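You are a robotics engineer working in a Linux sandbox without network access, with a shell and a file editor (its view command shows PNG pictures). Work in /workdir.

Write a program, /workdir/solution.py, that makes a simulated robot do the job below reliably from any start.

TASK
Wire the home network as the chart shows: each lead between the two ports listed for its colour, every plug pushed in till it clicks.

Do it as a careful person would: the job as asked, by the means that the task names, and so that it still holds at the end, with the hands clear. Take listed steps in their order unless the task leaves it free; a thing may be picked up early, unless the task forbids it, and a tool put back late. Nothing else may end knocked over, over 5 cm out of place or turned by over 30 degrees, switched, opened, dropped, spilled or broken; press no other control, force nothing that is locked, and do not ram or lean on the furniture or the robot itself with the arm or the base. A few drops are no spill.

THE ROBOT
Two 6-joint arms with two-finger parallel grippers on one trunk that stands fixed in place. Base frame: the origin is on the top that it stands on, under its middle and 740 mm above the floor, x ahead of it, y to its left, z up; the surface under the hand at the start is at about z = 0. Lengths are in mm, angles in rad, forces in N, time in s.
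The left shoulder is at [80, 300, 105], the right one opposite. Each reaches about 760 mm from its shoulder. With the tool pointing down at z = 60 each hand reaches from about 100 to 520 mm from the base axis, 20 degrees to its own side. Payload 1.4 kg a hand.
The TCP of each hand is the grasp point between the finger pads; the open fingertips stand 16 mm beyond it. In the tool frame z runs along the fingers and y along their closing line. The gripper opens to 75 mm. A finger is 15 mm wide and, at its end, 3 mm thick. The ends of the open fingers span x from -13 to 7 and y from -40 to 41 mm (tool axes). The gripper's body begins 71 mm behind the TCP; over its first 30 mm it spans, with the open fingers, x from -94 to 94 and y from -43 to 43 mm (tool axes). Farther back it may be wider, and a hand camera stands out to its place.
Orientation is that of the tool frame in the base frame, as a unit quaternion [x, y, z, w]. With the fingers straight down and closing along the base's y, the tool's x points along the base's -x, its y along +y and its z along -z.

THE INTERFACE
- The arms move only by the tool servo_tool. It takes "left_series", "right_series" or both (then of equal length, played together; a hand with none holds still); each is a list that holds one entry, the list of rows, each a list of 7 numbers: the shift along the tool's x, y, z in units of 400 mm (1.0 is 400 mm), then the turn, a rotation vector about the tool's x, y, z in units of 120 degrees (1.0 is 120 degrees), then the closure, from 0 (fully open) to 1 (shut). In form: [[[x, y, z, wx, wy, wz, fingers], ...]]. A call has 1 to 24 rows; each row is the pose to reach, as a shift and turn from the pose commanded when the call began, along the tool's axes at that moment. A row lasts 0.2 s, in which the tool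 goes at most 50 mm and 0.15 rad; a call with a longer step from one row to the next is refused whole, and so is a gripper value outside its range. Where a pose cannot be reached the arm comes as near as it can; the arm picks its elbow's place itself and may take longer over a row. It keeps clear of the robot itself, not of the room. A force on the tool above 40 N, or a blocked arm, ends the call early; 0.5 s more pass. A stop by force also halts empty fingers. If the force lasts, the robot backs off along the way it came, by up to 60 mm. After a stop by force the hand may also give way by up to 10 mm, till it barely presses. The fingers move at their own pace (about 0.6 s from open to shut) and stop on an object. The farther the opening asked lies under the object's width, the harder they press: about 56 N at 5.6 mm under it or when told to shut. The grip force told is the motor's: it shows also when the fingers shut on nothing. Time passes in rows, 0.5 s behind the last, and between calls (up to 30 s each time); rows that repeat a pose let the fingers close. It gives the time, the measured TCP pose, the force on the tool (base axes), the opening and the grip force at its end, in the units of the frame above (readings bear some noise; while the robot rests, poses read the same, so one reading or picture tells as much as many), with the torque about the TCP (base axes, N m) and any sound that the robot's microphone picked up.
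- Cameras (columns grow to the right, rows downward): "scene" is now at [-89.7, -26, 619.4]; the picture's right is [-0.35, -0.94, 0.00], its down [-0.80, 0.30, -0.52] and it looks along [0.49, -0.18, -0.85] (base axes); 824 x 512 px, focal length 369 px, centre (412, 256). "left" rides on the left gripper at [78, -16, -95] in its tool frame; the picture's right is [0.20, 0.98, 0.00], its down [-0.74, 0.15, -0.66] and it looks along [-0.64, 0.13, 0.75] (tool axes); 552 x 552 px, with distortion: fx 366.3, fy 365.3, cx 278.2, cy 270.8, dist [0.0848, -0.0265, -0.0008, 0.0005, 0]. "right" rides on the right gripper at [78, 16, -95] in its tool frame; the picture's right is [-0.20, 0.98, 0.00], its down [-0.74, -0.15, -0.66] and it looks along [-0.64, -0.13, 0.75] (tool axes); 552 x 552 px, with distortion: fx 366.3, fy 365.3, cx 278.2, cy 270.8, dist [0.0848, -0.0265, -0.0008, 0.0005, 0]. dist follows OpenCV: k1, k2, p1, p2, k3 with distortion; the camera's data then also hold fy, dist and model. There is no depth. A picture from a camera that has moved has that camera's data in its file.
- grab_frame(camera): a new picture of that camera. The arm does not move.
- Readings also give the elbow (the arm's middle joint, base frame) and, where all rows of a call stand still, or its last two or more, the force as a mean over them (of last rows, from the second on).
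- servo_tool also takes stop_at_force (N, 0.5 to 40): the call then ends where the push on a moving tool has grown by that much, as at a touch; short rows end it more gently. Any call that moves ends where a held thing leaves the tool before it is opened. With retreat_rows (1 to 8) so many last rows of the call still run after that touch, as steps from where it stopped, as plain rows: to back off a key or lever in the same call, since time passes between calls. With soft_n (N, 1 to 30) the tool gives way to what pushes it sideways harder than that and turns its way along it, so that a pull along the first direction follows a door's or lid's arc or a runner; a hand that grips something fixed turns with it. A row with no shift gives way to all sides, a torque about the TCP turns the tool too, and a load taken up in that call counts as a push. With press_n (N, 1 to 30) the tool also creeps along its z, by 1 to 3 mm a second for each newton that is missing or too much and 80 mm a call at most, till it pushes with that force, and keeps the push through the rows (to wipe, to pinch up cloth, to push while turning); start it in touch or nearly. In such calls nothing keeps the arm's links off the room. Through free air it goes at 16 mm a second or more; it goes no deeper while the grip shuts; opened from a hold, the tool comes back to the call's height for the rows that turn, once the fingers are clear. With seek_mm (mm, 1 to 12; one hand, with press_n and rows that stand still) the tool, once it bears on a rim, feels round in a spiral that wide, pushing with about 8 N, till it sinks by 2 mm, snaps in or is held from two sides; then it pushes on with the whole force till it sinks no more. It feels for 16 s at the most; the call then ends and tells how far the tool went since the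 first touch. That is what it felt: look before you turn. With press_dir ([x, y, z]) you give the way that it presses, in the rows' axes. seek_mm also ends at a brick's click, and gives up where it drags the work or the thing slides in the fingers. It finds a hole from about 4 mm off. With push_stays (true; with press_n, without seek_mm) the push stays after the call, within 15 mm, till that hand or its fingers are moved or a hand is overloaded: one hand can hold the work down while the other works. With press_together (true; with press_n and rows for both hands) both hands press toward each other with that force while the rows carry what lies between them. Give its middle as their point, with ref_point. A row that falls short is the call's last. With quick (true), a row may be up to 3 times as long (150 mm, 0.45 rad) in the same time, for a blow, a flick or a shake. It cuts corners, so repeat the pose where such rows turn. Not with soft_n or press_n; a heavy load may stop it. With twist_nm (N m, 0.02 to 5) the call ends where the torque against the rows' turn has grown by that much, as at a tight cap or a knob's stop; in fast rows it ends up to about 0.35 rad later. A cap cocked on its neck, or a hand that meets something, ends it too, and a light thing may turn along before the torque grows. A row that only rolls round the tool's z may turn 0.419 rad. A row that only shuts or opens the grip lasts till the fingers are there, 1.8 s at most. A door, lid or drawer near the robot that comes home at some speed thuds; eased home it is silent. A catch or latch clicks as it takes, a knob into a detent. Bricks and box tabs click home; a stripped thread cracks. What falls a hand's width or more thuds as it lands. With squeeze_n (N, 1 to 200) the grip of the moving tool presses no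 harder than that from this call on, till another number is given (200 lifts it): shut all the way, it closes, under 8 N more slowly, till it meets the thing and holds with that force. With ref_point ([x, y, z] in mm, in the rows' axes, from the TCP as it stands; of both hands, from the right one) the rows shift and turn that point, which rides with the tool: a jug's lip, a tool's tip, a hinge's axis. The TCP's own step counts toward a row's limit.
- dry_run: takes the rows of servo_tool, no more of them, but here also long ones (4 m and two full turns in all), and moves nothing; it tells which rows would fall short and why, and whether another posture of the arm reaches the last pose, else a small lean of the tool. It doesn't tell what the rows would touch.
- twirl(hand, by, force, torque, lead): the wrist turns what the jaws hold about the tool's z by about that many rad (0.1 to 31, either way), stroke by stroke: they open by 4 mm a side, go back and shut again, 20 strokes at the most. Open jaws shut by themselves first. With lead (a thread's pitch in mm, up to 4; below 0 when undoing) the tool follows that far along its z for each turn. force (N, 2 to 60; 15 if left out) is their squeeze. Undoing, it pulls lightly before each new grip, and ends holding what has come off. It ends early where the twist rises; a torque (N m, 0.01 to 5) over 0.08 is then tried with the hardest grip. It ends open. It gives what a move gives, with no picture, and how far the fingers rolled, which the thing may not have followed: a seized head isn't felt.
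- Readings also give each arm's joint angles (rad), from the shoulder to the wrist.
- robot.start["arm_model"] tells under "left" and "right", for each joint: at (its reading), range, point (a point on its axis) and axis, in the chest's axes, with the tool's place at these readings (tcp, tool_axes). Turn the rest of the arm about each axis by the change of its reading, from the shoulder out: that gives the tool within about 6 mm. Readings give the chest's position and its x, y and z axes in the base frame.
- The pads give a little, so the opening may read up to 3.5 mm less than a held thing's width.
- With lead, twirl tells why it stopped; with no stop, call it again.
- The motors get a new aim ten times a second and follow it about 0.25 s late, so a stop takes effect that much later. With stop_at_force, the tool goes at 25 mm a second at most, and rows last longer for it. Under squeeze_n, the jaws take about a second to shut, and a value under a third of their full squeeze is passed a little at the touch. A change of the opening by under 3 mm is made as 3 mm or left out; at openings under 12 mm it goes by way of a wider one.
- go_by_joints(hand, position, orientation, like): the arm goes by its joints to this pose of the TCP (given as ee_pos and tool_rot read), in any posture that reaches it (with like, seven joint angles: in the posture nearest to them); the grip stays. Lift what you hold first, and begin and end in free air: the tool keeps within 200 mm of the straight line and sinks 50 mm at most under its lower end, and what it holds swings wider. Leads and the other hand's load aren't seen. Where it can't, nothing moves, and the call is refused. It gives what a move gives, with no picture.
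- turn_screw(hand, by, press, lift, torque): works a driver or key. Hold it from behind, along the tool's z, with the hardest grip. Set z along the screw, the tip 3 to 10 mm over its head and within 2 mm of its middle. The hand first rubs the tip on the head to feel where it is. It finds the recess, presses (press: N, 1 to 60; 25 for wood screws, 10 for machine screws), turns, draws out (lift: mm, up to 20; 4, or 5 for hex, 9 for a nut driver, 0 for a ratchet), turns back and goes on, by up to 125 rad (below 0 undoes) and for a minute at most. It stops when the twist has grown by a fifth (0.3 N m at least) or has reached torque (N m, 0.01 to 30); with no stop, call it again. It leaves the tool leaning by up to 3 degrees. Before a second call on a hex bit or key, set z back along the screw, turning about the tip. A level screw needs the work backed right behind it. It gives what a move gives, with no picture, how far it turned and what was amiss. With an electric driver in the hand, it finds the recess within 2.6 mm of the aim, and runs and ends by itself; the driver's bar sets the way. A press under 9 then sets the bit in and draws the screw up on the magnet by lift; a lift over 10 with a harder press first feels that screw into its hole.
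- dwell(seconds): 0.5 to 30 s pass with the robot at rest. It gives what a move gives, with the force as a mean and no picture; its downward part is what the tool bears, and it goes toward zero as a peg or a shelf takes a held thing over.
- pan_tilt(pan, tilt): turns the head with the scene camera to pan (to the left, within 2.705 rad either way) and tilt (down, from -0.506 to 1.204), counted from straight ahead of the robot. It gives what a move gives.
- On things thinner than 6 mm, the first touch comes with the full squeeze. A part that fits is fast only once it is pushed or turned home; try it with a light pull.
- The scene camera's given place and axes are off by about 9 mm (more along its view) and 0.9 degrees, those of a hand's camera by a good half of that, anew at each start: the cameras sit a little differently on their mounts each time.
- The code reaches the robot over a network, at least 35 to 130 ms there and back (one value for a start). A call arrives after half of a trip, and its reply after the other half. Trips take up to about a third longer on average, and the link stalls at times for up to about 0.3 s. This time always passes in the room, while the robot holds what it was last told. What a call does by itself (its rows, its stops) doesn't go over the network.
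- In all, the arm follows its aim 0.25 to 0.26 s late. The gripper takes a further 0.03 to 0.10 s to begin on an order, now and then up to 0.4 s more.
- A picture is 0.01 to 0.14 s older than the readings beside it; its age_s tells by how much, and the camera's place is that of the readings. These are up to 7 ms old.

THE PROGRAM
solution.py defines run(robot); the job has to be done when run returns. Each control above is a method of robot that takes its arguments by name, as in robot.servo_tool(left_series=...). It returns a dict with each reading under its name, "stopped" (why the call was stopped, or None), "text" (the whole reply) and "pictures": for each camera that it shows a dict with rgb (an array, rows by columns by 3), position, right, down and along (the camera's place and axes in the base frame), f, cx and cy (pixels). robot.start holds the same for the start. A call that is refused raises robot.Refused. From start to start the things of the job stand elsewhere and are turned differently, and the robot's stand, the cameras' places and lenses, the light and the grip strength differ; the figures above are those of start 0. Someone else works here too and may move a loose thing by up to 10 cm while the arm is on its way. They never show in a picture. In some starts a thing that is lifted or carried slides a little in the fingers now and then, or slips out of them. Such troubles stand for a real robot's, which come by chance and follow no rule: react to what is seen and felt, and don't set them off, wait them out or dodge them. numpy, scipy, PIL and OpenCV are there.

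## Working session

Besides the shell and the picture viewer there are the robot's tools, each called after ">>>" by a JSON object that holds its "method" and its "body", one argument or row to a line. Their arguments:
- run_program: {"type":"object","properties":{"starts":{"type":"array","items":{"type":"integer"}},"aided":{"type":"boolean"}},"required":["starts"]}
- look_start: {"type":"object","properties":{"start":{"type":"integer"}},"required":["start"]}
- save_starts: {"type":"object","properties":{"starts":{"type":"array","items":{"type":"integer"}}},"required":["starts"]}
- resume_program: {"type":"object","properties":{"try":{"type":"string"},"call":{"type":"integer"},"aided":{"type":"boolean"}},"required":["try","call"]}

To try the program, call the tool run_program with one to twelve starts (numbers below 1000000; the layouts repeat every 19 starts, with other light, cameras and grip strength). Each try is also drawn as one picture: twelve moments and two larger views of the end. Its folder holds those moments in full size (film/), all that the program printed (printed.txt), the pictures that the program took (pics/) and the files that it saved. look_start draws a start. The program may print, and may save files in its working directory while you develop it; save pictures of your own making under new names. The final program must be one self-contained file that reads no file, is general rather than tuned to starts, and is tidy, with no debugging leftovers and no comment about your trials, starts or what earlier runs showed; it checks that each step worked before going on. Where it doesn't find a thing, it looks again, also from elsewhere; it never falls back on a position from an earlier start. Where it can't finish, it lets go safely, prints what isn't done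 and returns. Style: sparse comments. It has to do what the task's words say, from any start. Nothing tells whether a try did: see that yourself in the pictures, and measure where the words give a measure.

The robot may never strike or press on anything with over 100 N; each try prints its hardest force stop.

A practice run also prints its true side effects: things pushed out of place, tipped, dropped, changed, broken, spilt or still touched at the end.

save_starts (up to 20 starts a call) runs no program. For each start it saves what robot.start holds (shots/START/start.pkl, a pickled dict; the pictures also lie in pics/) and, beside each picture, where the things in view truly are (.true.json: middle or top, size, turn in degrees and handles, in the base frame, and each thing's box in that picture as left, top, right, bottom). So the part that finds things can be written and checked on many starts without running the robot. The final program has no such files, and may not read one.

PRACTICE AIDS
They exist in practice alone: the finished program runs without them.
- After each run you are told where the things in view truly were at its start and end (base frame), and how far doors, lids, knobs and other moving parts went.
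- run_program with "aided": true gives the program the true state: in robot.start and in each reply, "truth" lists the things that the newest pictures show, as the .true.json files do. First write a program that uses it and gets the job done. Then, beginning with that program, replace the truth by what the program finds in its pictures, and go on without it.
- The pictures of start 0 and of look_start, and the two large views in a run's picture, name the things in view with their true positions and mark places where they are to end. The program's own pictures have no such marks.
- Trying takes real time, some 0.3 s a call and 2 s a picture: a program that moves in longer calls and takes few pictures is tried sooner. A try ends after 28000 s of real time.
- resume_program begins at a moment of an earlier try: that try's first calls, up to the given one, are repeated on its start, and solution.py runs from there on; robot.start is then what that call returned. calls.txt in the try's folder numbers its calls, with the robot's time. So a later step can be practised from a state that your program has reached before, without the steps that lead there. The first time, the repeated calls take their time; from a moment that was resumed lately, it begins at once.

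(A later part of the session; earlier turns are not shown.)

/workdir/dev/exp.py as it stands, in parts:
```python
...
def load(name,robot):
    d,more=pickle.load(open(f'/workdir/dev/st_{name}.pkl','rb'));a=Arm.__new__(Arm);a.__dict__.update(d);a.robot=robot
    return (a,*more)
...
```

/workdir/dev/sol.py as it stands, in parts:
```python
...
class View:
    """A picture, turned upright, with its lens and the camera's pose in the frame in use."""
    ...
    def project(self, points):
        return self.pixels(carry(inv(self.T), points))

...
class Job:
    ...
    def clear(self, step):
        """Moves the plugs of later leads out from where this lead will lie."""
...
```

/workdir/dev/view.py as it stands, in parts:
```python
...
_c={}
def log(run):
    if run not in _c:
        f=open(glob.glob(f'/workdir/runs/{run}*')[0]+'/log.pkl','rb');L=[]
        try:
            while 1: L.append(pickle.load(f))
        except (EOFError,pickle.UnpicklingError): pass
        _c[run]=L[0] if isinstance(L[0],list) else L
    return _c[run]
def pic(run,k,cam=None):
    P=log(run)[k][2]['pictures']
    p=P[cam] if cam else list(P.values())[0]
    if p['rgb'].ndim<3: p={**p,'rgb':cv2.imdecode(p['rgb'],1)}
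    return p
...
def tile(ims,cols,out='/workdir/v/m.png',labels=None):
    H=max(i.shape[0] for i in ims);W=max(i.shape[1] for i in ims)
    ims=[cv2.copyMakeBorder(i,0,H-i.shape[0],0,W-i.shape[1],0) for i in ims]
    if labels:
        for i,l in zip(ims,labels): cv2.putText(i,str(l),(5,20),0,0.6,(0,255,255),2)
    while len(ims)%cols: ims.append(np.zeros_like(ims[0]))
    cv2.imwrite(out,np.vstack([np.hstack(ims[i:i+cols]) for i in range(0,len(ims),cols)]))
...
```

```bash
cd /workdir; cat src/d_plugs.py; cat dev/har.py
```

```text
# ---------------------------------------------------------------- plugs in a picture

TABLE_COLOUR = np.array([130, 163, 188], np.float32)
# Each lead's hue, how far it may be off (degrees), and its least saturation.
HUES = {
    "red": (0, 13, 0.45), "orange": (28, 12, 0.42), "yellow": (54, 14, 0.38), "green": (135, 25, 0.35),
    "teal": (182, 14, 0.48), "blue": (219, 16, 0.56), "purple": (272, 24, 0.33), "pink": (326, 21, 0.17),
}


class Shape:
    """A plug's nose and body, each as length, width and height, and its length with the boot."""

    def __init__(self, nose, body, length):
        self.nose, self.body, self.length = np.array(nose), np.array(body), length
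        self.back = -nose[0] - body[0]
        self.nose_box = np.array([[-nose[0], -nose[1] / 2, -nose[2] / 2], [0, nose[1] / 2, nose[2] / 2]])
        self.body_box = np.array([[self.back, -body[1] / 2, -body[2] / 2], [-nose[0], body[1] / 2, body[2] / 2]])
        self.boot_box = np.array([[-length - 20, -4.0, -3.6], [self.back - 0.5, 4.0, 3.6]])
        self.rest = body[2] / 2


NETWORK = Shape((13.0, 11.7, 8.0), (23.6, 14.0, 12.0), 49.0)
USB = Shape((8.1, 11.8, 4.5), (23.7, 15.8, 8.9), 45.0)
NOSE, BODY, GLEAM = range(3)
LYING = (4, 4, 2.5, 0.06, 0.04, 0.15)
FINE = (4, 3, 2, 1.5)


def shape_of(colour):
    return USB if colour == "black" else NETWORK


def ramp(value, low, high):
    return np.clip((value - low) / (high - low), 0, 1)


def balance(view):
    """Finds the gains that give the table its known colour, and each pixel's brightness against its surroundings."""
    v, u = np.mgrid[10:view.size[1]:8, 10:view.size[0]:8].reshape(2, -1)
    spot = view.on_plane(np.c_[u, v], 0)
    rgb = view.rgb[v, u]
    ratio = rgb[:, 2] / (rgb[:, 0] + 1)
    table = ((spot[:, 0] < -5) & (spot[:, 0] > -400) & (spot[:, 1] > -500) & (spot[:, 1] < 420) & (view.hidden[v, u] == 0)
             & (ratio > 1.12) & (ratio < 2.1) & (rgb[:, 1] > 55))
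    view.gain = TABLE_COLOUR / np.median(rgb[table], 0) if table.sum() > 30 else np.ones(3, np.float32)
    light = np.minimum(view.rgb[..., 2] * view.gain[2], 195).astype(np.float32)
    size = 71 if view.on_hand else 17
    around = cv2.morphologyEx(cv2.blur(light, (3, 3)), cv2.MORPH_CLOSE, np.ones((size, size), np.uint8))
    view.shade = (light / (around + 1)).astype(np.float32)


def tones(view, uv):
    """Hue, saturation, brightness and shade, with the table's colour as the standard."""
    full = 253 * view.gain.min()
    rgb = np.minimum(sample(view.rgb, uv) * view.gain, full).astype(np.float32)
    # Glaring pink has more red than the picture holds.
    rgb[..., 0] += np.clip(2 * (rgb[..., 2] - rgb[..., 1]), 0, 45) * ramp(rgb[..., 0] / full, 0.97, 0.995)
    hsv = cv2.cvtColor(rgb.reshape(1, -1, 3), cv2.COLOR_RGB2HSV).reshape(rgb.shape)
    return (*np.moveaxis(hsv, -1, 0), sample(view.shade, uv))


def like_lead(colour, tone):
    hue, saturation, value, shade = tone
    if colour == "black":
        return ramp(shade, 0.6, 0.46) * ramp(saturation * value, 32, 22) * ramp(value, 125, 100)
    middle, spread, least = HUES[colour]
    off = np.abs((hue - middle + 180) % 360 - 180)
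    return ramp(off, spread + 3, spread - 3) * ramp(saturation, least - 0.06, least + 0.06) * ramp(value, 30, 50)


def like_nose(tone):
    _, saturation, value, _ = tone
    return ramp(saturation, 0.27, 0.17) * ramp(value, 100, 140) * (1 - like_lead("pink", tone))


def behind(points, eye, box):
    with np.errstate(divide="ignore", invalid="ignore"):
        a, b = (box[:, None] - points) / (eye - points)
    return np.maximum(np.minimum(a, b).max(1), 0) < np.maximum(a, b).min(1)


def box_outline(box, eye, radius, kind):
    """The silhouette of a box with rounded edges, seen from eye."""
    o = Outline()
    low, high = box[0] + radius, box[1] - radius
    for a in range(3):
        b, c = (a + 1) % 3, (a + 2) % 3
        for sb in (-1, 1):
            for sc in (-1, 1):
                start = low.copy()
                start[b], start[c] = (high if sb > 0 else low)[b], (high if sc > 0 else low)[c]
                if ((eye - start)[b] * sb > 0) == ((eye - start)[c] * sc > 0):
                    continue
                out = unit(np.cross(np.eye(3)[a], eye - start))
                out *= np.sign(out[b] * sb + out[c] * sc)
                span = np.eye(3)[a] * (high - low)
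                o.line(start + radius * out, start + radius * out + span, out, kind, 10 if a == 0 else 8 if a == 1 else 5)
    return o.array()


def plug_outline(shape, T):
    eye = inv(T)[:3, 3]
    body = box_outline(shape.body_box, eye, 1.0, BODY)
    body = body[~behind(body[:, :3], eye, shape.boot_box)]
    if shape is NETWORK:
        nose = box_outline(shape.nose_box, eye, 0.0, NOSE)
        latch = (body[:, 0] > -shape.nose[0] - 1.5) & (np.abs(body[:, 1]) < 3) & (body[:, 2] > 0)
        return np.vstack([nose[~behind(nose[:, :3], eye, shape.body_box + [[-0.5], [0.5]])], body[~latch]])
    # A black side that is seen at a low angle mirrors the table, and the top's rear edge gleams.
    _, wide, high = shape.body_box[1]
    low = (np.abs(body[:, 3]) > 0.9) & (body[:, 2] < 0) & (abs(eye[1]) < 0.4 * np.linalg.norm(eye))
    body[low, 2], body[low, 10] = high - 1.2, 0.9
    gleam = Outline()
    gleam.line((shape.back + 0.4, -wide, high - 0.2), (shape.back + 0.4, wide, high - 0.2), (1, 0, 1), GLEAM, 8, 0.7)
    return np.vstack([body, gleam.array()]) if eye[0] < shape.back else body


def plug_response(colour):
    def respond(view, uv, kind):
        rgb = sample(view.rgb, uv) * view.gain
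        if colour == "black":
            light = np.log(rgb.mean(-1) + 20)
            ridge = smooth(light) - np.maximum(np.roll(smooth(light), 5, 1), np.roll(smooth(light), -5, 1))
            dark = np.roll(smooth(light), 4, 1) < np.percentile(light, 15) + 0.35
            return np.where((kind == BODY)[:, None], slope(light) * dark / 0.025, ridge / 0.04)
        change = slope(rgb)
        tone = tones(view, uv)
        lead, nose = like_lead(colour, tone), like_nose(tone)
        body = np.linalg.norm(change, axis=-1) * (smooth(np.roll(lead, 4, 1) * (1 - np.roll(lead, -4, 1))) > 0.25)
        tip = -change.sum(-1) / 1.7 * (smooth(np.roll(nose, 4, 1)) > 0.25)
        return np.where((kind == BODY)[:, None], body, tip) / 6

    return respond


def smooth(values):
    return gaussian_filter1d(values, 1.5, axis=1, mode="nearest")


def fit_plug(view, colour, start, prior, sigma, reaches, search=0):
    """Refines a plug's pose in the view's frame. Gives the pose, its information and which edge points fit."""
    shape, respond, back = shape_of(colour), plug_response(colour), inv(view.T)
    T = back @ start
    if search:
        T = best_shift(view, T, plug_outline(shape, T), respond, search)
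    T, info, _, good = fit_outline(view, T, lambda T: plug_outline(shape, T), respond, back @ prior, sigma, reaches,
                                   shift(-22))
    return view.T @ T, info, good


def fit_lying(view, colour, plug):
    """Fits a loose plug near this pose. Cords may prop up its rear, its nose or all of it, or tip it over."""
    shape = shape_of(colour)
    plug, _, good = fit_plug(view, colour, plug, plug, LYING, (6,) + FINE, 18)
    best = (1.15 * good.sum(), plug, good)
    lies = [(0, 6, 0), (10, 2.5, 0), (20, 6, 0), (10, 8, 0), (-10, 3, 0), (30, 9, 0), (0, 13, 0)]
    lies += [(0, 5, 45), (0, 5, -45), (0, 5, 90)] * (shape is USB)
    for pitch, rise, roll in lies if good.sum() < 0.8 * len(good) else []:
        middle = view.on_plane(view.project(middle_of(plug)), shape.rest + rise)[0]
        T = shift(*middle) @ turn(heading(plug), pitch * DEG, roll * DEG) @ shift(22)
        T, _, good = fit_plug(view, colour, T, T, LYING, (6,) + FINE, 24)
        best = max(best, (good.sum() / (1.1 if roll else 1), T @ turn(0, 0, -roll * DEG), good), key=lambda fit: fit[0])
    return best[1:]


def plug_probes(shape):
    """Spots in and around a lying plug: its body, boot and nose, and the space beside them and ahead."""
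    def grid(xs, ys, z):
        return np.array([(x, y, z) for x in xs for y in ys], float)

    nose, wide = shape.nose[0], shape.body[1] / 2
    return [grid(np.linspace(shape.back + 2, -nose - 2, 5), (2.2 - wide, 0, wide - 2.2), 1),
            grid(np.linspace(-shape.length - 3, shape.back - 4, 5), (0,), 0),
            grid(np.linspace(-0.55 * nose, -1.5, 3), (-3, 0, 3), 1.5),
            grid(np.linspace(shape.back + 2, -2, 6), (-wide - 4.5, wide + 4.5), 0),
            grid(shape.back - np.array([7, 10, 13]), (-7, 7), 0),
            grid((5, 8, 11), (-2, 0, 2), 0)]


def plug_scores(view, colour, spots):
    """How much a plug seems to lie at each of these (x, y, z, yaw) of its nose."""
    means = []
    c, s = np.cos(spots[:, 3:]), np.sin(spots[:, 3:])
    for k, p in enumerate(plug_probes(shape_of(colour))):
        points = spots[:, None, :3] + np.dstack([c * p[:, 0] - s * p[:, 1], s * p[:, 0] + c * p[:, 1], 0 * c + p[:, 2]])
        uv = view.project(points)
        tone, seen = tones(view, uv), view.shows(uv)
        lead, white = like_lead(colour, tone), like_nose(tone) * (colour != "black")
        like = lead if k < 2 else white if k == 2 else 1 - np.maximum(lead, 0.6 * white)
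        if colour == "black" and k:
            eye = view.T[:3, 3]
            seen &= (points[..., 0] - eye[0]) * eye[2] / (eye[2] - points[..., 2]) + eye[0] < -3
        means.append(np.where(seen, like, 0.3 if k < 3 else 0.8).mean(1) * (k != 1 or points[..., 0].max(1) < -4))
    body, boot, nose, beside, neck, ahead = means
    if colour == "black":
        return body ** 2 * (0.05 + 0.95 * boot) * (0.2 + 0.8 * beside) * (0.4 + 0.6 * neck) * (0.2 + 0.8 * ahead ** 2)
    return body * (0.1 + 0.9 * nose) * (0.55 + 0.45 * boot) * (0.25 + 0.75 * beside) * (0.7 + 0.3 * neck) * (0.7 + 0.3 * ahead)


def find_plugs(view, colour, area, thorough):
    """The plugs of a colour that lie in an area (x from, x to, y from, y to), each with its score."""
    shape, least = shape_of(colour), (0.45 if colour == "black" else 0.22) * (0.65 if thorough else 1)
    x, y = np.meshgrid(np.arange(area[0], min(area[1], -4), 1.5), np.arange(area[2], area[3], 1.5), indexing="ij")
    if min(x.shape) < 3:
        return []
    uv = view.project(np.dstack([x, y, 0 * x + shape.rest]))
    lead = (like_lead(colour, tones(view, uv)) * view.shows(uv)).astype(np.float32)
    thick = cv2.GaussianBlur(lead, (0, 0), 3.5)
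    rough = []
    for _ in range(24 if thorough else 12):
        _, top, _, (j, i) = cv2.minMaxLoc(thick)
        if top < 0.42:
            break
        cv2.circle(thick, (j, i), 7, 0, -1)
        best = np.array([x[i, j], y[i, j], 0.0])
        for steps in [(np.arange(-6, 7, 3), np.arange(-6, 7, 3), np.arange(-180, 180, 12) * DEG),
                      (np.arange(-2, 3), np.arange(-2, 3), np.arange(-9, 10, 3) * DEG)]:
            trials = best + np.array(np.meshgrid(*steps)).reshape(3, -1).T
            reach = shape.nose[0] + shape.body[0] / 2
            spots = np.c_[trials[:, 0] + reach * np.cos(trials[:, 2]), trials[:, 1] + reach * np.sin(trials[:, 2]),
                          np.full(len(trials), shape.rest), trials[:, 2]]
            scores = plug_scores(view, colour, spots)
            near = scores >= 0.98 * scores.max()
            k = scores.argmax()
            near &= np.abs(trials[:, 2] - trials[k, 2]) < 0.4
            best, spot = trials[near].mean(0), spots[near].mean(0)
        if scores[k] > least and spot[0] < 8 and (shape is NETWORK or best[0] < -14):
            rough.append((scores[k], shift(*spot[:3]) @ turn(spot[3])))
    if not view.on_hand:
        return distinct([(score / 2, T) for score, T in rough], 11)
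    found = []
    for score, T in distinct(rough, 2):
        fitted, _, good = fit_plug(view, colour, T, T, LYING, FINE, 5)
        sure = ramp(good.sum() / max(len(good), 36), 0.35, 0.75)
        found.append((score ** 0.5 * (0.2 + 0.8 * sure), fitted if sure > 0.3 else T))
        if thorough and sure < 0.9 and len(found) < 10:
            fitted, good = fit_lying(view, colour, T)
            score = plug_scores(view, colour, np.array([[*fitted[:3, 3], heading(fitted)]]))[0]
            found.append((score ** 0.5 * ramp(good.sum() / max(len(good), 36), 0.25, 0.72), fitted))
    return distinct(found, 11)


def distinct(found, gap):
    kept = []
    for score, T in sorted(found, key=lambda pair: -pair[0]):
        if all(np.linalg.norm(middle_of(T) - middle_of(other)) > gap for _, other in kept):
            kept.append((score, T))
    return kept


def grid_on(plug, xs, ys, z):
    x, y = np.meshgrid(xs, ys, indexing="ij")
    return carry(plug, np.dstack([x, y, 0 * x + z]))


def latch_up(view, plug):
    """Above 1 where a latch shows on top, as a bump in the body's front edge and as a short bar behind that."""
    x, y = np.arange(-32, -5, 0.25), np.arange(-6, 6.1, 0.25)
    rgb = np.log(sample(view.rgb, view.project(grid_on(plug, x, y, NETWORK.rest))) + 20)
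    light = rgb.max(-1)
    paling = gaussian_filter1d(gaussian_filter1d(rgb.min(-1) - light / 2, 2, axis=0, order=1), 2, axis=1)
    weight = np.maximum(paling, 0) ** 3 * (np.abs(x + 13) < 3.5)[:, None] + 1e-15
    front = x @ weight / weight.sum(0)
    ridge = (gaussian_filter1d(light, 2, axis=0) - gaussian_filter1d(light, 8, axis=0))[np.abs(x + 24.2) < 2.2]
    middles = np.array([-0.75, -0.25, 0.25, 0.75])[:, None]
    inner, outer = np.abs(y - middles) < 1.4, np.abs(np.abs(y - middles) - 3.7) < 0.7
    contrast = inner / inner.sum(1)[:, None] - outer / outer.sum(1)[:, None]
    return np.clip((contrast @ front).max() / 0.55, 0, 2) + min(np.abs(contrast @ ridge.T).max() / 0.07, 2)


def latch_aside(view, plug):
    """Above 0 where the latch's long edge shows on a face that is seen askance."""
    x, y = np.arange(-34, -13, 0.25), np.arange(-6, 6.1, 0.2)
    light = np.log(sample(view.rgb, view.project(grid_on(plug, x, y, NETWORK.rest))).max(-1) + 20)
    step = light[np.abs(x + 19) < 4.2].mean(0) - light[np.abs(x + 30.5) < 3.6].mean(0)
    ridge = gaussian_filter1d(step, 1.5) - gaussian_filter1d(step, 6)
    return min(np.abs(ridge[np.abs(y) < 3.5]).max() / 0.015, 3) - 1


def shortfall(view, colour, port):
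    """How far the plug in a port is from home: 0 if that cannot be made out, None if no plug is there."""
    shape = shape_of(colour)
    starts = [seat(port, shape.nose[0] - short) for short in (0, 3, 6)]
    fits = [fit_plug(view, colour, T, T, (4, 0.7, 0.5, 0.01, 0.02, 0.03), FINE) for T in starts]
    plug, _, good = max(fits, key=lambda fit: fit[2].sum())
    uv = view.project(carry(plug, plug_probes(shape)[0]))
    if (view.shows(uv) & (like_lead(colour, tones(view, uv)) < 0.3)).mean() > 0.75:
        return None
    return shape.nose[0] - plug[0, 3] if good.sum() > 18 else 0.0


def heading(plug):
    return np.arctan2(plug[1, 0], plug[0, 0])


def middle_of(plug):
    return carry(plug, (-22, 0, 0))


def seat(port, depth):
    """A plug's pose at this depth in a port."""
    return shift(depth, PORTS[port], PORT_Z + 0.4)


def corners(box):
    return np.array([(x, y, z) for x in box[:, 0] for y in box[:, 1] for z in box[:, 2]])


def hide_plug(view, colour, plug):
    shape = shape_of(colour)
    for box in (shape.body_box, shape.boot_box):
        view.hide(carry(inv(view.T) @ plug, corners(box)))


def clutter(view, points, colours):
    """Whether a lead of these colours shows at each of these points."""
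    uv = view.project(points)
    tone = tones(view, uv)
    like = [like_nose(tone) if colour == "white" else like_lead(colour, tone) for colour in colours]
    return (np.max(like, 0) > 0.5) & view.shows(uv)


def disc(radius):
    return cv2.getStructuringElement(cv2.MORPH_ELLIPSE, (2 * radius + 1,) * 2)
"""dev harness: logs calls of the skills."""
import sys,functools,pickle,time
sys.path.insert(0,'/workdir/dev')
import sol
from sol import *
from trace_ import Proxy,Handover
R=[None];OUT=[None];depth=[0]
def f6(T): return np.r_[T[:3,3],angles(T)/DEG]
def short(a):
    if isinstance(a,np.ndarray):
        if a.shape==(4,4): return '<'+' '.join('%.1f'%v for v in f6(a)[:3])+' | '+' '.join('%.0f'%v for v in f6(a)[3:])+'>'
        if a.dtype==bool: return f'{a.sum()}/{len(a)}'
        if a.size<10: return '['+' '.join('%.2f'%v for v in a.ravel())+']'
        return '.'
    if a is ANYWHERE: return 'ANY'
    if isinstance(a,(list,tuple)): return '('+','.join(short(x) for x in a[:6])+')'
    if isinstance(a,dict): return '{'+','.join(f'{short(k)}:{short(v)}' for k,v in a.items())+'}'
    if isinstance(a,Arm): return a.side[0].upper()
    if isinstance(a,(float,np.floating)): return '%.2f'%a
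    if isinstance(a,(str,int,bool,np.bool_,np.integer)) or a is None: return str(a)
    return '.'
_t=[0]
def CLOCK(t):
    _t[0]=(t or {}).get('clock',_t[0]);return _t[0]
def say(*a):
    r=R[0];t=getattr(r,'last',None) if 'last' in r.__dict__ else None
    print('%4d %4.0f'%(r.n-1,CLOCK(t)),' '*depth[0],*a,file=OUT[0],flush=True)
def watch(owner,name,enter=True,after=None,args=True):
    f=getattr(owner,name)
    @functools.wraps(f)
    def g(*a,**k):
        s=name+(' '+' '.join(short(x) for x in a if short(x)!='.') if args else '')
        if enter: say(s)
        depth[0]+=1
        try: r=f(*a,**k)
        except Mishap as e:
            depth[0]-=1;say(name,'MISHAP',e);raise
        depth[0]-=1
        x=after(r,*a,**k) if after else ''
        if x is not None and (not enter or r is not None or x): say((name if enter else s),'->',short(r),x)
        return r
    setattr(owner,name,g)
def fit_note(r,view,colour,*a,**k):
    R[0].put(('plug',getattr(view,'k',0),dict(T=view.T,P=r[0],colour=colour)))
def after_play(r,a,aims):
    reply=R[0].last;t=reply['text']
    if not r: return 'STOP '+str(reply['stopped'])[:150]
    if 'short' in t: return 'SHORT '+t[max(0,t.find('short')-80):][:200].replace('\n',' ')
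    if reply.get('heard') and reply['heard']!='snap': return 'heard '+str(reply['heard'])
def after_look(v,arm,learn=True):
    R[0].put(('note',v.k,dict(T=v.T,mount=arm.mount,width=arm.width,side=arm.side,placed=v.placed,held=arm.held,tool=arm.tool())))
    return None if v.placed else 'NOT PLACED'
def after_picture(v,arm): v.k=R[0].n-1
def start(robot,**k):
    R[0]=robot=Proxy(robot,**k);OUT[0]=open('trace.txt','w')
    watch(Arm,'play',False,after_play,False);watch(sol,'fit_plug',False,fit_note,False)
    watch(Surroundings,'fingers',False,lambda r,s,*a:'COVERED' if s.covered else '',False)
    watch(Arm,'look',False,after_look);watch(Arm,'picture',False,after_picture);watch(Arm,'regain')
    watch(Hand,'shut',False,lambda r,a:'w %.1f'%a.width)
    held=lambda r,a,*x,**k:'held '+short(turn(0,-TILT)@DOWN@shift(-5,0,-16)@a.held) if a.held is not None else ''
    watch(Hand,'pick');watch(Hand,'refit',False,held);watch(sol,'latch_up',False,None,False);watch(Job,'latch_side');watch(Hand,'flank');watch(Hand,'descend',False,lambda r,*a:None if r else 'LANDED',False)
    for n in('lay','plug_in','push_home','roll','put_down'): watch(Hand,n)
    watch(Hand,'rock',False,lambda r,a,*x,**k:str(np.round((a.aim-a.q)[3]*1000))+' snap'*a.clicked)
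    watch(Hand,'offset',False);watch(sol,'shortfall',False,lambda r,v,*a:'k=%d'%v.k)
    for n in('locate','move_plug','clear','plug_end','turn_over','inspect','mend'): watch(Job,n)
    def seen(r,job): robot.put(('note','scene',dict(T=job.head,k=robot.n-1,base=job.base)));return 'k=%d'%(robot.n-2)
    watch(Job,'overview',False,seen);watch(Job,'landing',False)
    for n in EXTRA: watch(*n)
    return robot
EXTRA=[]
def main(robot,act=None,**k):
    robot=start(robot,**k);job=None
    try:
        job=Job(robot);(act or Job.run)(job);job.overview()
    finally:
        if job: print('plugged',len(job.plugged),'failures',{k:v for k,v in job.failures.items() if v},'cpu %.0f'%time.process_time(),'clock %.0f'%_t[0])
```

```bash
cd /workdir; cat src/b_edges.py src/c_fingers.py
```

```text
# ---------------------------------------------------------------- fitting outlines to a picture

class Outline:
    """Points on a thing's edges, each with the edge's direction, the way outward, a kind and a spread in pixels."""

    def __init__(self):
        self.parts = []

    def line(self, a, b, out, kind, count, spread=0.45):
        a, b = np.asarray(a, float), np.asarray(b, float)
        steps = np.linspace(0.12, 0.88, count)[:, None]
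        each = np.ones((count, 1))
        self.parts.append(np.hstack([a + steps * (b - a), each * unit(b - a), each * [*out, kind, spread]]))

    def array(self):
        return np.vstack(self.parts)


def across(view, T, edges):
    """Where the edge points fall in the picture, and the outward normals there."""
    uv = view.pixels(carry(T, edges[:, :3]))
    along = view.pixels(carry(T, edges[:, :3] + 0.1 * edges[:, 3:6])) - uv
    out = view.pixels(carry(T, edges[:, :3] + 0.1 * edges[:, 6:9])) - uv
    normal = unit(along[:, ::-1] * [1, -1])
    return uv, normal * np.where((normal * out).sum(1) < 0, -1, 1)[:, None]


def fit_outline(view, T, outline, respond, prior, sigma, reaches, pivot):
    """Refines T (thing to camera) by its edges.

    The prior pose has the spread sigma (or that covariance) about pivot, a frame of the thing.
    Gives the pose, its information about pivot, the edge points in view and which of them fit.
    """
    back = inv(pivot)
    weight = np.linalg.inv(sigma if np.ndim(sigma) == 2 else np.diag(np.square(sigma)))
    x = untwist(inv(prior @ pivot) @ T @ pivot)
    info, edges, good = weight, np.zeros((0, 11)), np.zeros(0, bool)
    for reach in reaches:
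        edges = outline(T)
        uv, normal = across(view, T, edges)
        seen = view.shows(uv) & view.shows(uv + 2 * normal) & view.shows(uv - 2 * normal)
        edges, uv, normal = edges[seen], uv[seen], normal[seen]
        good = np.zeros(len(edges), bool)
        if len(edges) < 6:
            break
        steps = np.arange(-reach - 3, reach + 3.01, 0.5)
        strength = respond(view, uv[:, None] + normal[:, None] * steps[:, None], edges[:, 9].astype(int))
        strength, steps = strength[:, 5:-5], steps[5:-5]
        peak = (strength[:, 1:-1] >= strength[:, :-2]) & (strength[:, 1:-1] > strength[:, 2:])
        merit = peak * strength[:, 1:-1] * np.exp(-0.5 * (steps[1:-1] / reach) ** 2)
        k, rows = merit.argmax(1) + 1, np.arange(len(edges))
        a, b, c = strength[rows, k - 1], strength[rows, k], strength[rows, k + 1]
        found = (merit.max(1) > 0) & (b > 1)
        offset = steps[k] + 0.25 * np.clip((a - c) / np.minimum(a - 2 * b + c, -1e-9), -1, 1)
        target = (uv * normal).sum(1) + offset

        def misfit(v):
            return (view.pixels(carry(prior @ pivot @ twist(v) @ back, edges[:, :3])) * normal).sum(1) - target

        r = misfit(x)
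        J = np.array([(misfit(x + 1e-4 * e) - r) / 1e-4 for e in np.eye(6)]).T
        dx = np.zeros(6)
        for scale in np.geomspace(reach, max(0.5, reach / 4), 6):
            w = found * np.minimum(b / 3, 1) / (1 + ((r + J @ dx) / scale) ** 2) ** 2 / edges[:, 10] ** 2
            info = J.T @ (J * w[:, None]) + weight
            dx = -np.linalg.solve(info, J.T @ (w * r) + weight @ x)
        x = x + dx
        good = found & (np.abs(r + J @ dx) < 0.9)
        T = prior @ pivot @ twist(x) @ back
    return T, info, edges, good


def best_shift(view, T, edges, respond, reach):
    """T, shifted across the picture by up to so many pixels to where its edges show best."""
    uv, normal = across(view, T, edges)
    seen = view.shows(uv)
    if seen.sum() < 6:
        return T
    edges, uv, normal = edges[seen], uv[seen], normal[seen]
    far = np.ceil(1.5 * reach) + 3
    steps = np.arange(-far, far + 0.01, 0.5)
    strength = np.tanh(respond(view, uv[:, None] + normal[:, None] * steps[:, None], edges[:, 9].astype(int)) / 3)
    strength = gaussian_filter1d(np.maximum(strength, 0), 2, axis=1) / edges[:, 10:]
    moves = np.mgrid[-reach:reach + 1, -reach:reach + 1].reshape(2, -1).T
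    at = np.round(2 * (normal @ moves.T + far)).astype(int)
    score = np.take_along_axis(strength, at, 1).sum(0) * (1 - 0.12 * (moves ** 2).sum(1) / reach ** 2)
    return shift(*moves[score.argmax()] * np.median(carry(T, edges[:, :3])[:, 2]) / view.focal) @ T


def slope(values):
    """Change per pixel along profiles that are sampled every half pixel."""
    return 2 * gaussian_filter1d(values, 1.2, axis=1, order=1, mode="nearest")


# ---------------------------------------------------------------- the row of devices

HOLE, FRAME, CASE = range(3)


def row_outline():
    o = Outline()
    for name, y in PORTS.items():
        shapes = [(HOLE, PORT_HOLE["USB" in name])]
        if name.split()[0] not in ("modem", "backup"):
            shapes.append((FRAME, PORT_FRAME))
        for kind, (w, h) in shapes:
            for s in (-1, 1):
                z = PORT_Z + s * h / 2
                o.line((0, y - w / 2, z), (0, y + w / 2, z), (0, 0, s), kind, 5)
                side = y + s * w / 2
                o.line((0, side, PORT_Z - h / 2), (0, side, PORT_Z + h / 2), (0, s, 0), kind, 4)
    for left, right, height, _ in DEVICES.values():
        count = int((left - right) / 9)
        o.line((0, left + 3, height), (0, right - 3, height), (0, 0, 1), CASE, count, 2.0)
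        o.line((0, left + 3, 1), (0, right - 3, 1), (0, 0, -1), CASE, count, 2.0)
        o.line((0, left, 0), (0, left, height), (0, 1, 0), CASE, 7, 1.5)
        o.line((0, right, 0), (0, right, height), (0, -1, 0), CASE, 7, 1.5)
    return o.array()


ROW_EDGES = row_outline()


def row_response(view, uv, kind):
    rgb = sample(view.rgb, uv)
    port = slope(np.log(rgb.mean(-1) + 25)) * np.where(kind == HOLE, 1, -1)[:, None]
    return np.where((kind == CASE)[:, None], np.linalg.norm(slope(np.log(rgb + 25)), axis=-1) / 1.4, port) / 0.035


def face_features(rgb):
    light = cv2.GaussianBlur(np.log(rgb.mean(-1) + 25), (0, 0), 0.9)
    dz, dy = np.gradient(light)
    share = rgb / (rgb.sum(-1, keepdims=True) + 30)
    red = np.clip((share[..., 0] - 0.4) / 0.12, 0, 1)
    blue = np.clip((share[..., 2] - 0.45) / 0.08, 0, 1)
    return np.dstack([np.tanh(dy * 8), np.tanh(dz * 8), 0.3 * (2 * red - 1), 0.3 * (2 * blue - 1)]).astype(np.float32)


def face_template():
    """The row's face at 1 mm a pixel, from y = 340 and z = 60 on."""
    image = np.full((240, 3440, 3), (70, 85, 100), np.float32)

    def paint(y, z, w, h, colour):
        corner = np.round(4 * np.array([340.5 - y - w / 2, 60.5 - z - h / 2])).astype(int)
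        image[max(corner[1], 0):corner[1] + round(4 * h), corner[0]:corner[0] + round(4 * w)] = colour

    for left, right, height, colour in DEVICES.values():
        paint((left + right) / 2, 35, left - right, 70, colour)
    for name, y in PORTS.items():
        paint(y, PORT_Z, *PORT_FRAME, (170, 175, 180))
        paint(y, PORT_Z, *PORT_HOLE["USB" in name], (30, 32, 35))
    return face_features(cv2.resize(image, None, fx=0.25, fy=0.25, interpolation=cv2.INTER_AREA))


FACE = face_template()


def search_row(view, guesses, reach):
    """Camera poses in the row frame, the best first, from guesses shifted in y and z."""
    z, y = np.meshgrid(np.arange(60 + reach[1], -reach[1], -1.0), np.arange(340 + reach[0], -520 - reach[0], -1.0),
                       indexing="ij")
    grid = np.dstack([0 * y, y, z])
    found = []
    for T in guesses:
        X = carry(inv(T), grid)
        uv = view.pixels(X)
        valid = view.shows(uv) & (X[..., 2] > 40)
        score = cv2.matchTemplate(face_features(sample(view.rgb, uv)) * valid[..., None], FACE, cv2.TM_CCORR)
        for _ in range(2):
            _, top, _, (du, dv) = cv2.minMaxLoc(score)
            found.append((top, shift(0, du - reach[0], dv - reach[1]) @ T))
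            score[:, max(du - 15, 0):du + 16] = -np.inf
    return [T for _, T in sorted(found, key=lambda pair: -pair[0])]


def fit_row(view, start, prior, sigma, pivot, reaches, search=0):
    """The camera pose in the row frame, by the row's edges. Pivot is a frame of the camera."""
    near = carry(inv(start), ROW_EDGES[:, :3])[:, 2] > 40
    sideways = (start[1, 3] - ROW_EDGES[:, 1]) * ROW_EDGES[:, 7] > 0
    edges = ROW_EDGES[near & ~(sideways & (ROW_EDGES[:, 9] == CASE))]
    T = best_shift(view, inv(start), edges, row_response, search) if search else inv(start)
    T, info, edges, good = fit_outline(view, T, lambda T: edges, row_response, inv(prior), sigma, reaches, prior @ pivot)
    return inv(T), info, good[edges[:, 9] != CASE], good[edges[:, 9] == CASE]


def row_agreement(view, T):
    """How well the picture matches the row's face, seen from the camera pose T."""
    z, y = np.meshgrid(np.arange(60, 0, -1.0), np.arange(340, -520, -1.0), indexing="ij")
    X = carry(inv(T), np.dstack([0 * y, y, z]))
    uv = view.pixels(X)
    valid = (view.shows(uv) & (X[..., 2] > 40))[..., None]
    seen, known = face_features(sample(view.rgb, uv)) * valid, FACE * valid
    return (seen * known).sum() / (np.linalg.norm(seen) * np.linalg.norm(known) + 1e-6)


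def find_row(view, guesses, reach, tries):
    """The camera pose in the row frame and its agreement, where the guesses are rough."""
    fits = [fit_row(view, T, T, [15, 15, 15, 0.03, 0.02, 0.04], inv(T), [5, 4, 3, 2, 2, 1.5] if view.on_hand
                    else [2, 2, 2, 1.5, 1.5])[0] for T in search_row(view, guesses, reach)[:tries]]
    scores = [row_agreement(view, T) for T in fits]
    return fits[int(np.argmax(scores))], max(scores)


# ---------------------------------------------------------------- the fingers in the hand's picture

def finger_points(side, width, points):
    """Tool-frame points from (x, distance outward of the pad, z)."""
    return np.array([(x, side * (width / 2 + t), z) for x, t, z in points], float)


def finger_outline(width):
    o = Outline()
    for s in (-1, 1):
        near, far, knee, root, corner, ridge, top = finger_points(s, width, [
            (5, 0, 16), (-5, 0, 16), (-16, 0, 4.6), (-45.7, 0, -38), (5, 2.8, 16), (7.1, 6.4, -13.1), (7.6, 19.3, -45)])
        o.line(near, far, (0, 0, 1), 0, 6)
        o.line(far, knee, (-1, 0, 0), 0, 8)
        o.line(knee, root, (-1, 0, 0), 0, 10)
        o.line(near, corner, (1, 0, 1), 0, 4)
        o.line(corner, ridge, (0, s, 0), 0, 10)
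        o.line(ridge, top, (0, s, 0), 0, 10)
    return o.array()


def finger_response(view, uv, kind):
    return slope(np.log(sample(view.rgb, uv).max(-1) + 25)) / 0.05


def fit_mount(view, width, told):
    """The camera's pose in the tool frame, by the open fingers, and the share of edges that fit."""
    edges = finger_outline(width)
    dv, du = np.gradient(cv2.GaussianBlur(np.log(view.rgb.max(-1) + 25), (0, 0), 1.5))
    gradient = np.dstack([du, dv])
    moves = np.mgrid[-44:45, -44:45].reshape(2, -1).T
    best = (-np.inf, None)
    for depth in range(-15, 16, 3):
        T = shift(0, 0, depth) @ inv(told)
        uv, normal = across(view, T, edges)
        score = np.tanh(10 * (sample(gradient, uv + moves[:, None]) * normal).sum(-1)).sum(1)
        if score.max() > best[0]:
            best = (score.max(), shift(*moves[score.argmax()] * T[2, 3] / view.focal) @ T)
    T, _, edges, good = fit_outline(view, best[1], lambda T: edges, finger_response, inv(told),
                                    [6, 6, 6, 0.01, 0.01, 0.01], [6, 4, 3, 2, 1.5], told)
    return inv(T), good.mean()


def hide_fingers(view, mount, width, both=True):
    """Marks what the hand hides. Of a thing between the fingers, only the camera's side is hidden."""
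    view.hidden[:] = 0
    view.hidden[:100] = 1
    lower = [(5, 0.2, 16), (-5, 0.2, 16), (5, 2.8, 16), (-5, 2.8, 16), (-16, 0.2, 4.6)]
    middle = [(7.1, 0.9, -13.1), (7.1, 6.4, -13.1), (-28.3, 0, -13.1), (-28.3, 4, -13.1)]
    upper = [(8, 1.5, -45), (7.6, 19.3, -45), (-50, 0, -45), (-50, 15, -45)]
    root = [(10, 0, -71), (10, 28, -71), (-60, 0, -71), (-60, 28, -71)]
    for s in (-1, 1) if both else (np.sign(mount[1, 3]),):
        for part in (lower + middle, middle + upper, upper + root):
            view.hide(carry(inv(mount), finger_points(s, width, part)))
```

```bash
cd /workdir; ls; ls dev; ls tries 2>/dev/null | tail -30; cat dev/fin.py dev/sc.py dev/trace_.py
```

```text
dev
pics
runs
shots
solution.py
src
src_old2
src_old3
src_old4
src_old5
src_old6
src_old7
start0
tmp
v
__pycache__
an1.py
an10.py
an11.py
an12.py
an13.py
an14.py
an15.py
an16.py
an17.py
an18.py
an2.py
an20.py
an21.py
an22.py
an23.py
an24.py
an25.py
an26.py
an3.pkl
an3.py
an31.py
an32.py
an33.py
an4.py
an5.py
an6.py
an7.py
an8.py
an9.py
ba.pkl
ba.py
ba2.py
base.py
build.sh
cam.py
cu.py
cv.py
e1.py
e2.py
ed.py
exp.py
exp2.py
exp3.py
fb.py
fin.py
fing.py
har.py
hov.py
hv.py
ins.py
la.py
latch.py
mis.sh
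mk.py
mk_c.py
mont.py
ov.py
ov2.py
pl.py
pv.py
reach.py
rect.py
rows.pkl
rp.py
rs.py
sc.py
seat_t.py
sh.py
sheet.py
sheet2.py
side_t.py
sol.py
sol034.py
src_old1
st_a.pkl
st_b.pkl
st_c.pkl
state.pkl
su.py
sur.py
t1.py
t2.py
t3.py
t4.py
tr.sh
trace_.py
view.py
x30.py
x31.py
x32.py
x35.py
# python3 fin.py NNN [cols]: last scene picture of each start
from view import *
from sol import View
runs=sorted((d.split('/')[-1] for d in glob.glob(f'/workdir/runs/{sys.argv[1]}_*')),key=lambda r:int(r.split('start')[1])%19);cols=int(sys.argv[2]) if len(sys.argv)>2 else 3
s=1500/cols/940;x,y=np.meshgrid(np.arange(50,-330,-1/s),np.arange(400,-540,-1/s),indexing='ij');ims=[]
import view
for run in runs:
    L=log(run);head=next(e[2]['T'] for e in L if e[0]=='note' and e[1]=='scene');k=[k for k in range(len(L)) if L[k][0]=='grab_frame' and L[k][1]['camera']=='scene'][-1]
    v=View(pic(run,k));v.T=head;uv=v.project(np.dstack([x,y,0*x+4])).astype(np.float32);view._c.clear()
    ims.append(np.clip(cv2.remap(v.rgb,uv,None,cv2.INTER_CUBIC),0,255)[...,::-1].astype(np.uint8))
tile(ims,cols,labels=[r[9:] for r in runs])
# python3 sc.py RUN cols k... : the table from the scene camera, enlarged (default: all scene pictures)
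from view import *
from sol import View
run=sys.argv[1];L=log(run);cols=int(sys.argv[2]);ks=list(map(int,sys.argv[3:])) or [k for k in range(len(L)) if L[k][0]=='grab_frame' and L[k][1]['camera']=='scene']
head=next(e[2]['T'] for e in L if e[0]=='note' and e[1]=='scene')
Y=list(map(float,os.environ.get('Y','400 -540').split()));s=1380/cols/(Y[0]-Y[1])
x,y=np.meshgrid(np.arange(50,-330,-1/s),np.arange(Y[0],Y[1],-1/s),indexing='ij');ims=[]
for k in ks:
    v=View(pic(run,k));v.T=head;uv=v.project(np.dstack([x,y,0*x+4])).astype(np.float32)
    ims.append(np.clip(cv2.remap(v.rgb,uv,None,cv2.INTER_CUBIC),0,255)[...,::-1].astype(np.uint8))
tile(ims,cols,labels=ks)
import pickle,time,sys,glob,numpy as np
np.set_printoptions(precision=2,suppress=True,linewidth=220)
class Handover(BaseException): pass
def entries(run):
    f=open(glob.glob(f'/workdir/runs/{run}*')[0]+'/log.pkl','rb')
    try:
        while 1: yield pickle.load(f)
    except (EOFError,pickle.UnpicklingError): return
def unpack(r):
    import cv2
    if r.get('pictures'): r={**r,'pictures':{c:{**p,'rgb':cv2.imdecode(p['rgb'],1) if p['rgb'].ndim<3 else p['rgb']} for c,p in r['pictures'].items()}}
    return r
class Proxy:
    """replay=(run,n): the first n calls are answered from that run's log; stop=True raises Handover after them."""
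    def __init__(s,robot,replay=None,stop=False,out='log.pkl'):
        s._r=robot; s.Refused=robot.Refused if robot else ZeroDivisionError; s.calls=0; s.n=0; s.upto=0; s.stop=stop; s.off=0
        if replay:
            s.src=entries(replay[0]); s.start=next(s.src)[2]; s.upto=replay[1]
        else: s.start=robot.start
        s.f=open(out,'wb'); s.put(('start',None,s.start))
    def put(s,e):
        pickle.dump(e,s.f); s.f.flush(); s.n+=1
    def __getattr__(s,name):
        def call(**kw):
            if s.calls<s.upto:
                e=next(s.src)
                while e[0] in('plug','note'): e=next(s.src)
                if e[0]!=name: raise SystemExit(f'REPLAY DIVERGED at call {s.calls+1}: {e[0]} vs {name}')
                if e[1]!=kw and not s.off: s.off=1; print('REPLAY ARGS DIFFER at call',s.calls+1)
                s.calls+=1; s.put(e)
                if 'refused' in e[2]: raise s.Refused(e[2]['refused'])
                s.last=unpack(e[2]); return s.last
            if s.stop:
                s.stop=False; print('HANDOVER'); raise Handover()
            s.calls+=1
            try: r=getattr(s._r,name)(**kw)
            except s.Refused as x: s.put((name,kw,{'refused':str(x)})); raise
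            s.last=r
            rr={k:v for k,v in r.items() if k not in('truth',)}
            if rr.get('pictures'):
                import cv2
                rr['pictures']={c:{**p,'rgb':cv2.imencode('.png',p['rgb'],[cv2.IMWRITE_PNG_COMPRESSION,1])[1]} for c,p in r['pictures'].items()}
            s.put((name,kw,rr))
            return r
        return call
```

View /workdir/start0/pics/000_scene.png

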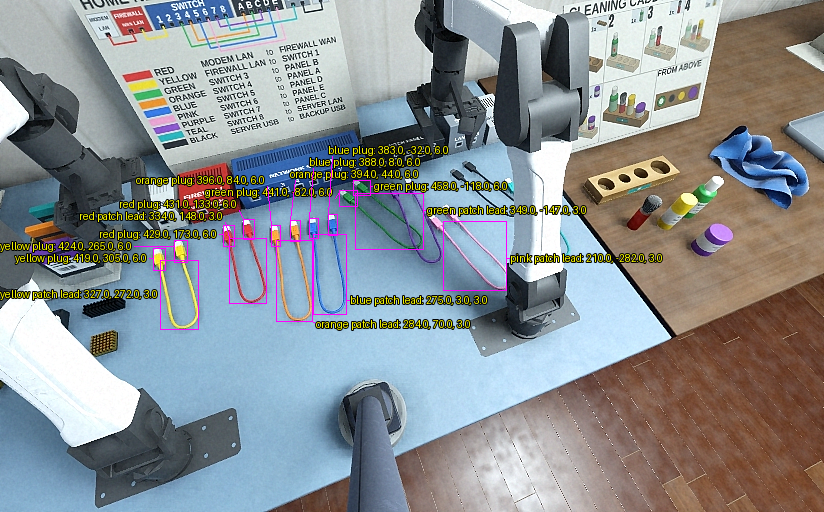

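```bash
cd /workdir/dev; ls ../runs | tail -20; python3 fin.py 034 3; ls ../shots | head -50
```

```text
032_start8
033_start13
033_start22
033_start27
033_start3
033_start41
033_start8
034_start38
034_start39
034_start40
034_start42
034_start43
034_start44
034_start45
034_start46
034_start47
034_start48
034_start51
034_start60
035_start0
0
1
10
11
12
13
14
15
16
17
18
2
3
4
5
6
7
8
9
```

View /workdir/v/m.png

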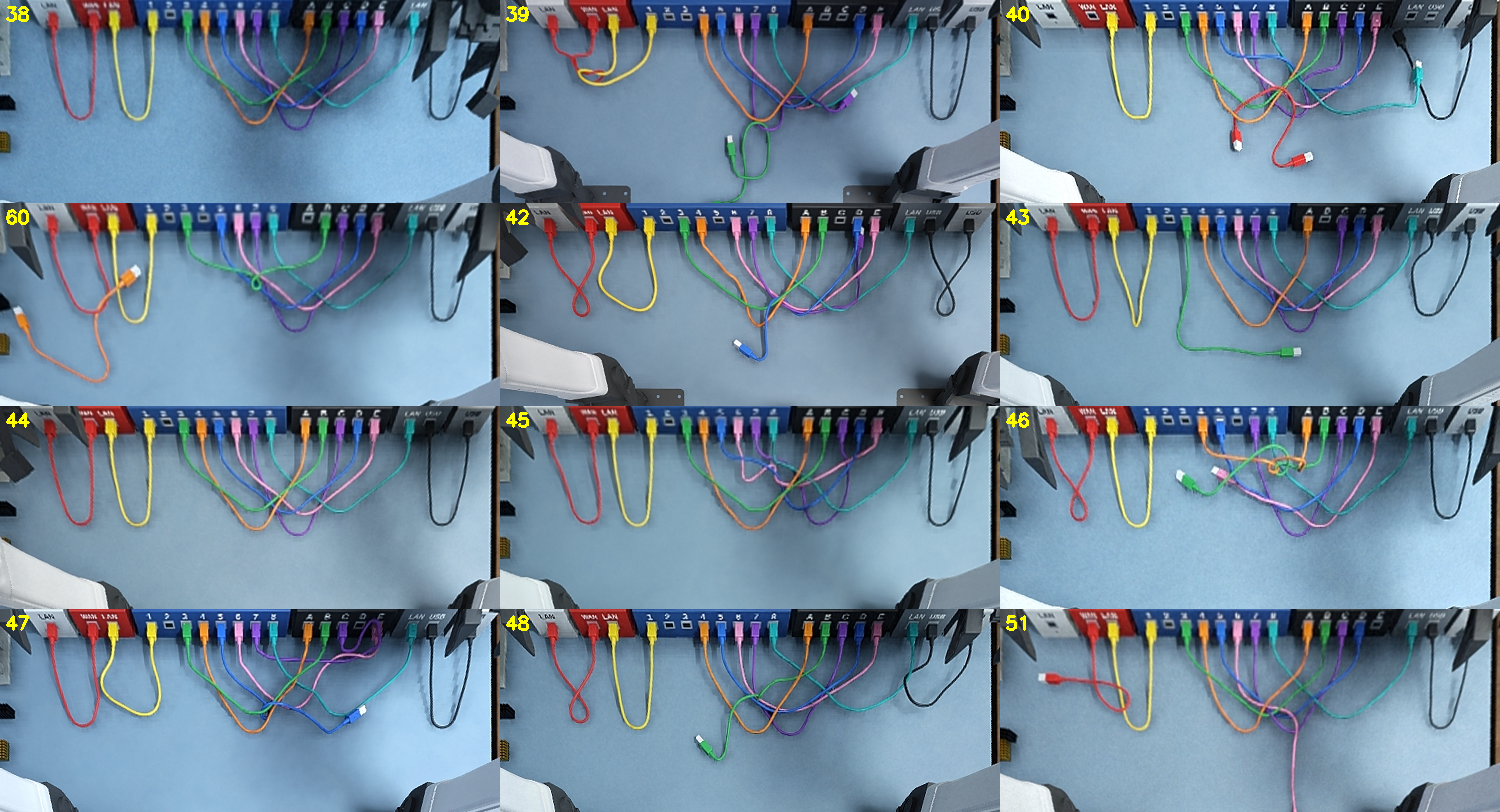

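```bash
cd /workdir/dev; cat view.py | head -40; ls ../shots/0 ../shots/0/pics; python3 - <<'E'
import pickle,json
d=json.load(open('/workdir/shots/3/pics/000_scene.true.json'))
print(type(d)); print(json.dumps(d)[:1500])
E
ls ../v | head -30
```

```text
import cv2,numpy as np,sys,glob,pickle
import os
_c={}
def log(run):
    if run not in _c:
        f=open(glob.glob(f'/workdir/runs/{run}*')[0]+'/log.pkl','rb');L=[]
        try:
            while 1: L.append(pickle.load(f))
        except (EOFError,pickle.UnpicklingError): pass
        _c[run]=L[0] if isinstance(L[0],list) else L
    return _c[run]
def pic(run,k,cam=None):
    P=log(run)[k][2]['pictures']
    p=P[cam] if cam else list(P.values())[0]
    if p['rgb'].ndim<3: p={**p,'rgb':cv2.imdecode(p['rgb'],1)}
    return p
def img(run,k,cam=None):
    im=pic(run,k,cam)['rgb'][:,:,::-1]
    return np.ascontiguousarray(im[::-1,::-1] if im.shape[0]==552 else im)
def crop(im,x,y,w,h,s):
    return cv2.resize(im[y:y+h,x:x+w],None,fx=s,fy=s,interpolation=cv2.INTER_CUBIC)
def tile(ims,cols,out='/workdir/v/m.png',labels=None):
    H=max(i.shape[0] for i in ims);W=max(i.shape[1] for i in ims)
    ims=[cv2.copyMakeBorder(i,0,H-i.shape[0],0,W-i.shape[1],0) for i in ims]
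    if labels:
        for i,l in zip(ims,labels): cv2.putText(i,str(l),(5,20),0,0.6,(0,255,255),2)
    while len(ims)%cols: ims.append(np.zeros_like(ims[0]))
    cv2.imwrite(out,np.vstack([np.hstack(ims[i:i+cols]) for i in range(0,len(ims),cols)]))
if __name__=='__main__':
    run=sys.argv[1];cols=int(sys.argv[2]);sc=float(sys.argv[3]);ks=[]
    for a in sys.argv[4:]:
        if '-' in a: lo,hi=map(int,a.split('-')); ks+=[k for k in range(lo,min(hi+1,len(log(run)))) if log(run)[k][2].get('pictures')]
        else: ks.append(int(a))
    ims=[img(run,k) for k in ks]
    ims=[cv2.resize(i,None,fx=sc*552/i.shape[1],fy=sc*552/i.shape[1],interpolation=cv2.INTER_AREA) for i in ims]
    tile(ims,cols,labels=ks)
../shots/0:
pics
start.pkl

../shots/0/pics:
000_left.json
000_left.png
000_left.true.json
000_right.json
000_right.png
000_right.true.json
000_scene.json
000_scene.png
000_scene.true.json
<class 'dict'>
{"time_s": 0.0, "things": [{"name": "red patch lead", "centre": [300.0, 239.0, 3.0], "corners": [[237.0, 246.0, 2.0], [363.0, 196.0, 6.0], [376.0, 234.0, 6.0], [248.0, 273.0, 2.0]], "top_z": 6.0, "box": [203, 282, 257, 358]}, {"name": "red plug", "centre": [397.0, 226.0, 6.0], "size": [14.0, 12.0, 49.0], "yaw": -110.0, "tilt": 90, "foot_top_z": [0.0, 12.0], "box": [233, 259, 250, 283]}, {"name": "red plug", "centre": [384.0, 188.0, 6.0], "size": [14.0, 12.0, 49.0], "yaw": -110.0, "tilt": 90, "foot_top_z": [0.0, 12.0], "box": [254, 262, 270, 286]}, {"name": "yellow patch lead", "centre": [298.0, 328.0, 3.0], "corners": [[235.0, 336.0, 2.0], [359.0, 283.0, 6.0], [374.0, 320.0, 6.0], [247.0, 364.0, 2.0]], "top_z": 6.0, "box": [144, 289, 206, 369]}, {"name": "yellow plug", "centre": [395.0, 312.0, 6.0], "size": [14.0, 12.0, 49.0], "yaw": -111.0, "tilt": 90, "foot_top_z": [0.0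, 12.0], "box": [183, 266, 202, 290]}, {"name": "yellow plug", "centre": [380.0, 275.0, 6.0], "size": [14.0, 12.0, 49.0], "yaw": -111.0, "tilt": 90, "foot_top_z": [0.0, 12.0], "box": [203, 270, 222, 295]}, {"name": "green patch lead", "centre": [272.0, -71.0, 3.0], "corners": [[196.0, -65.0, 2.0], [198.0, -94.0, 2.0], [363.0, -80.0, 6.0], [358.0, -41.0, 6.0]], "top_z": 6.0, "box": [386, 265, 435, 352]}, {"name": "green plug", "centre": [380.0, -38.0, 6.0], "size": [14.0, 12.0, 49.0], "yaw": -83.0, "tilt": 90, "foot_top_z": [0.0, 12.0], "box": [378, 248, 389, 270]}, {"name": "green plug", "centre": [385.0, -78
h.png
m.png
m2.png
n.png
rj.png
sheet0.png
sheet1.png
sheet2.png
sheet3.png
sheet4.png
usb.png
```

```bash
cd /workdir/dev; cat > first.py <<'E'
# python3 first.py NNN [cols]: first overview of each start
from view import *
from sol import View
runs=sorted((d.split('/')[-1] for d in glob.glob(f'/workdir/runs/{sys.argv[1]}_*')),key=lambda r:int(r.split('start')[1])%19);cols=int(sys.argv[2]) if len(sys.argv)>2 else 3
s=1500/cols/940;x,y=np.meshgrid(np.arange(50,-330,-1/s),np.arange(400,-540,-1/s),indexing='ij');ims=[]
import view
for run in runs:
    L=log(run);head=next(e[2]['T'] for e in L if e[0]=='note' and e[1]=='scene');k=[k for k in range(len(L)) if L[k][0]=='grab_frame' and L[k][1]['camera']=='scene'][1]
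    v=View(pic(run,k));v.T=head;uv=v.project(np.dstack([x,y,0*x+4])).astype(np.float32);view._c.clear()
    ims.append(np.clip(cv2.remap(v.rgb,uv,None,cv2.INTER_CUBIC),0,255)[...,::-1].astype(np.uint8))
tile(ims,cols,labels=[r[9:]+' L%d'%(int(r[9:])%19) for r in runs])
E
python3 first.py 034 3
```

```text
(no output)
```

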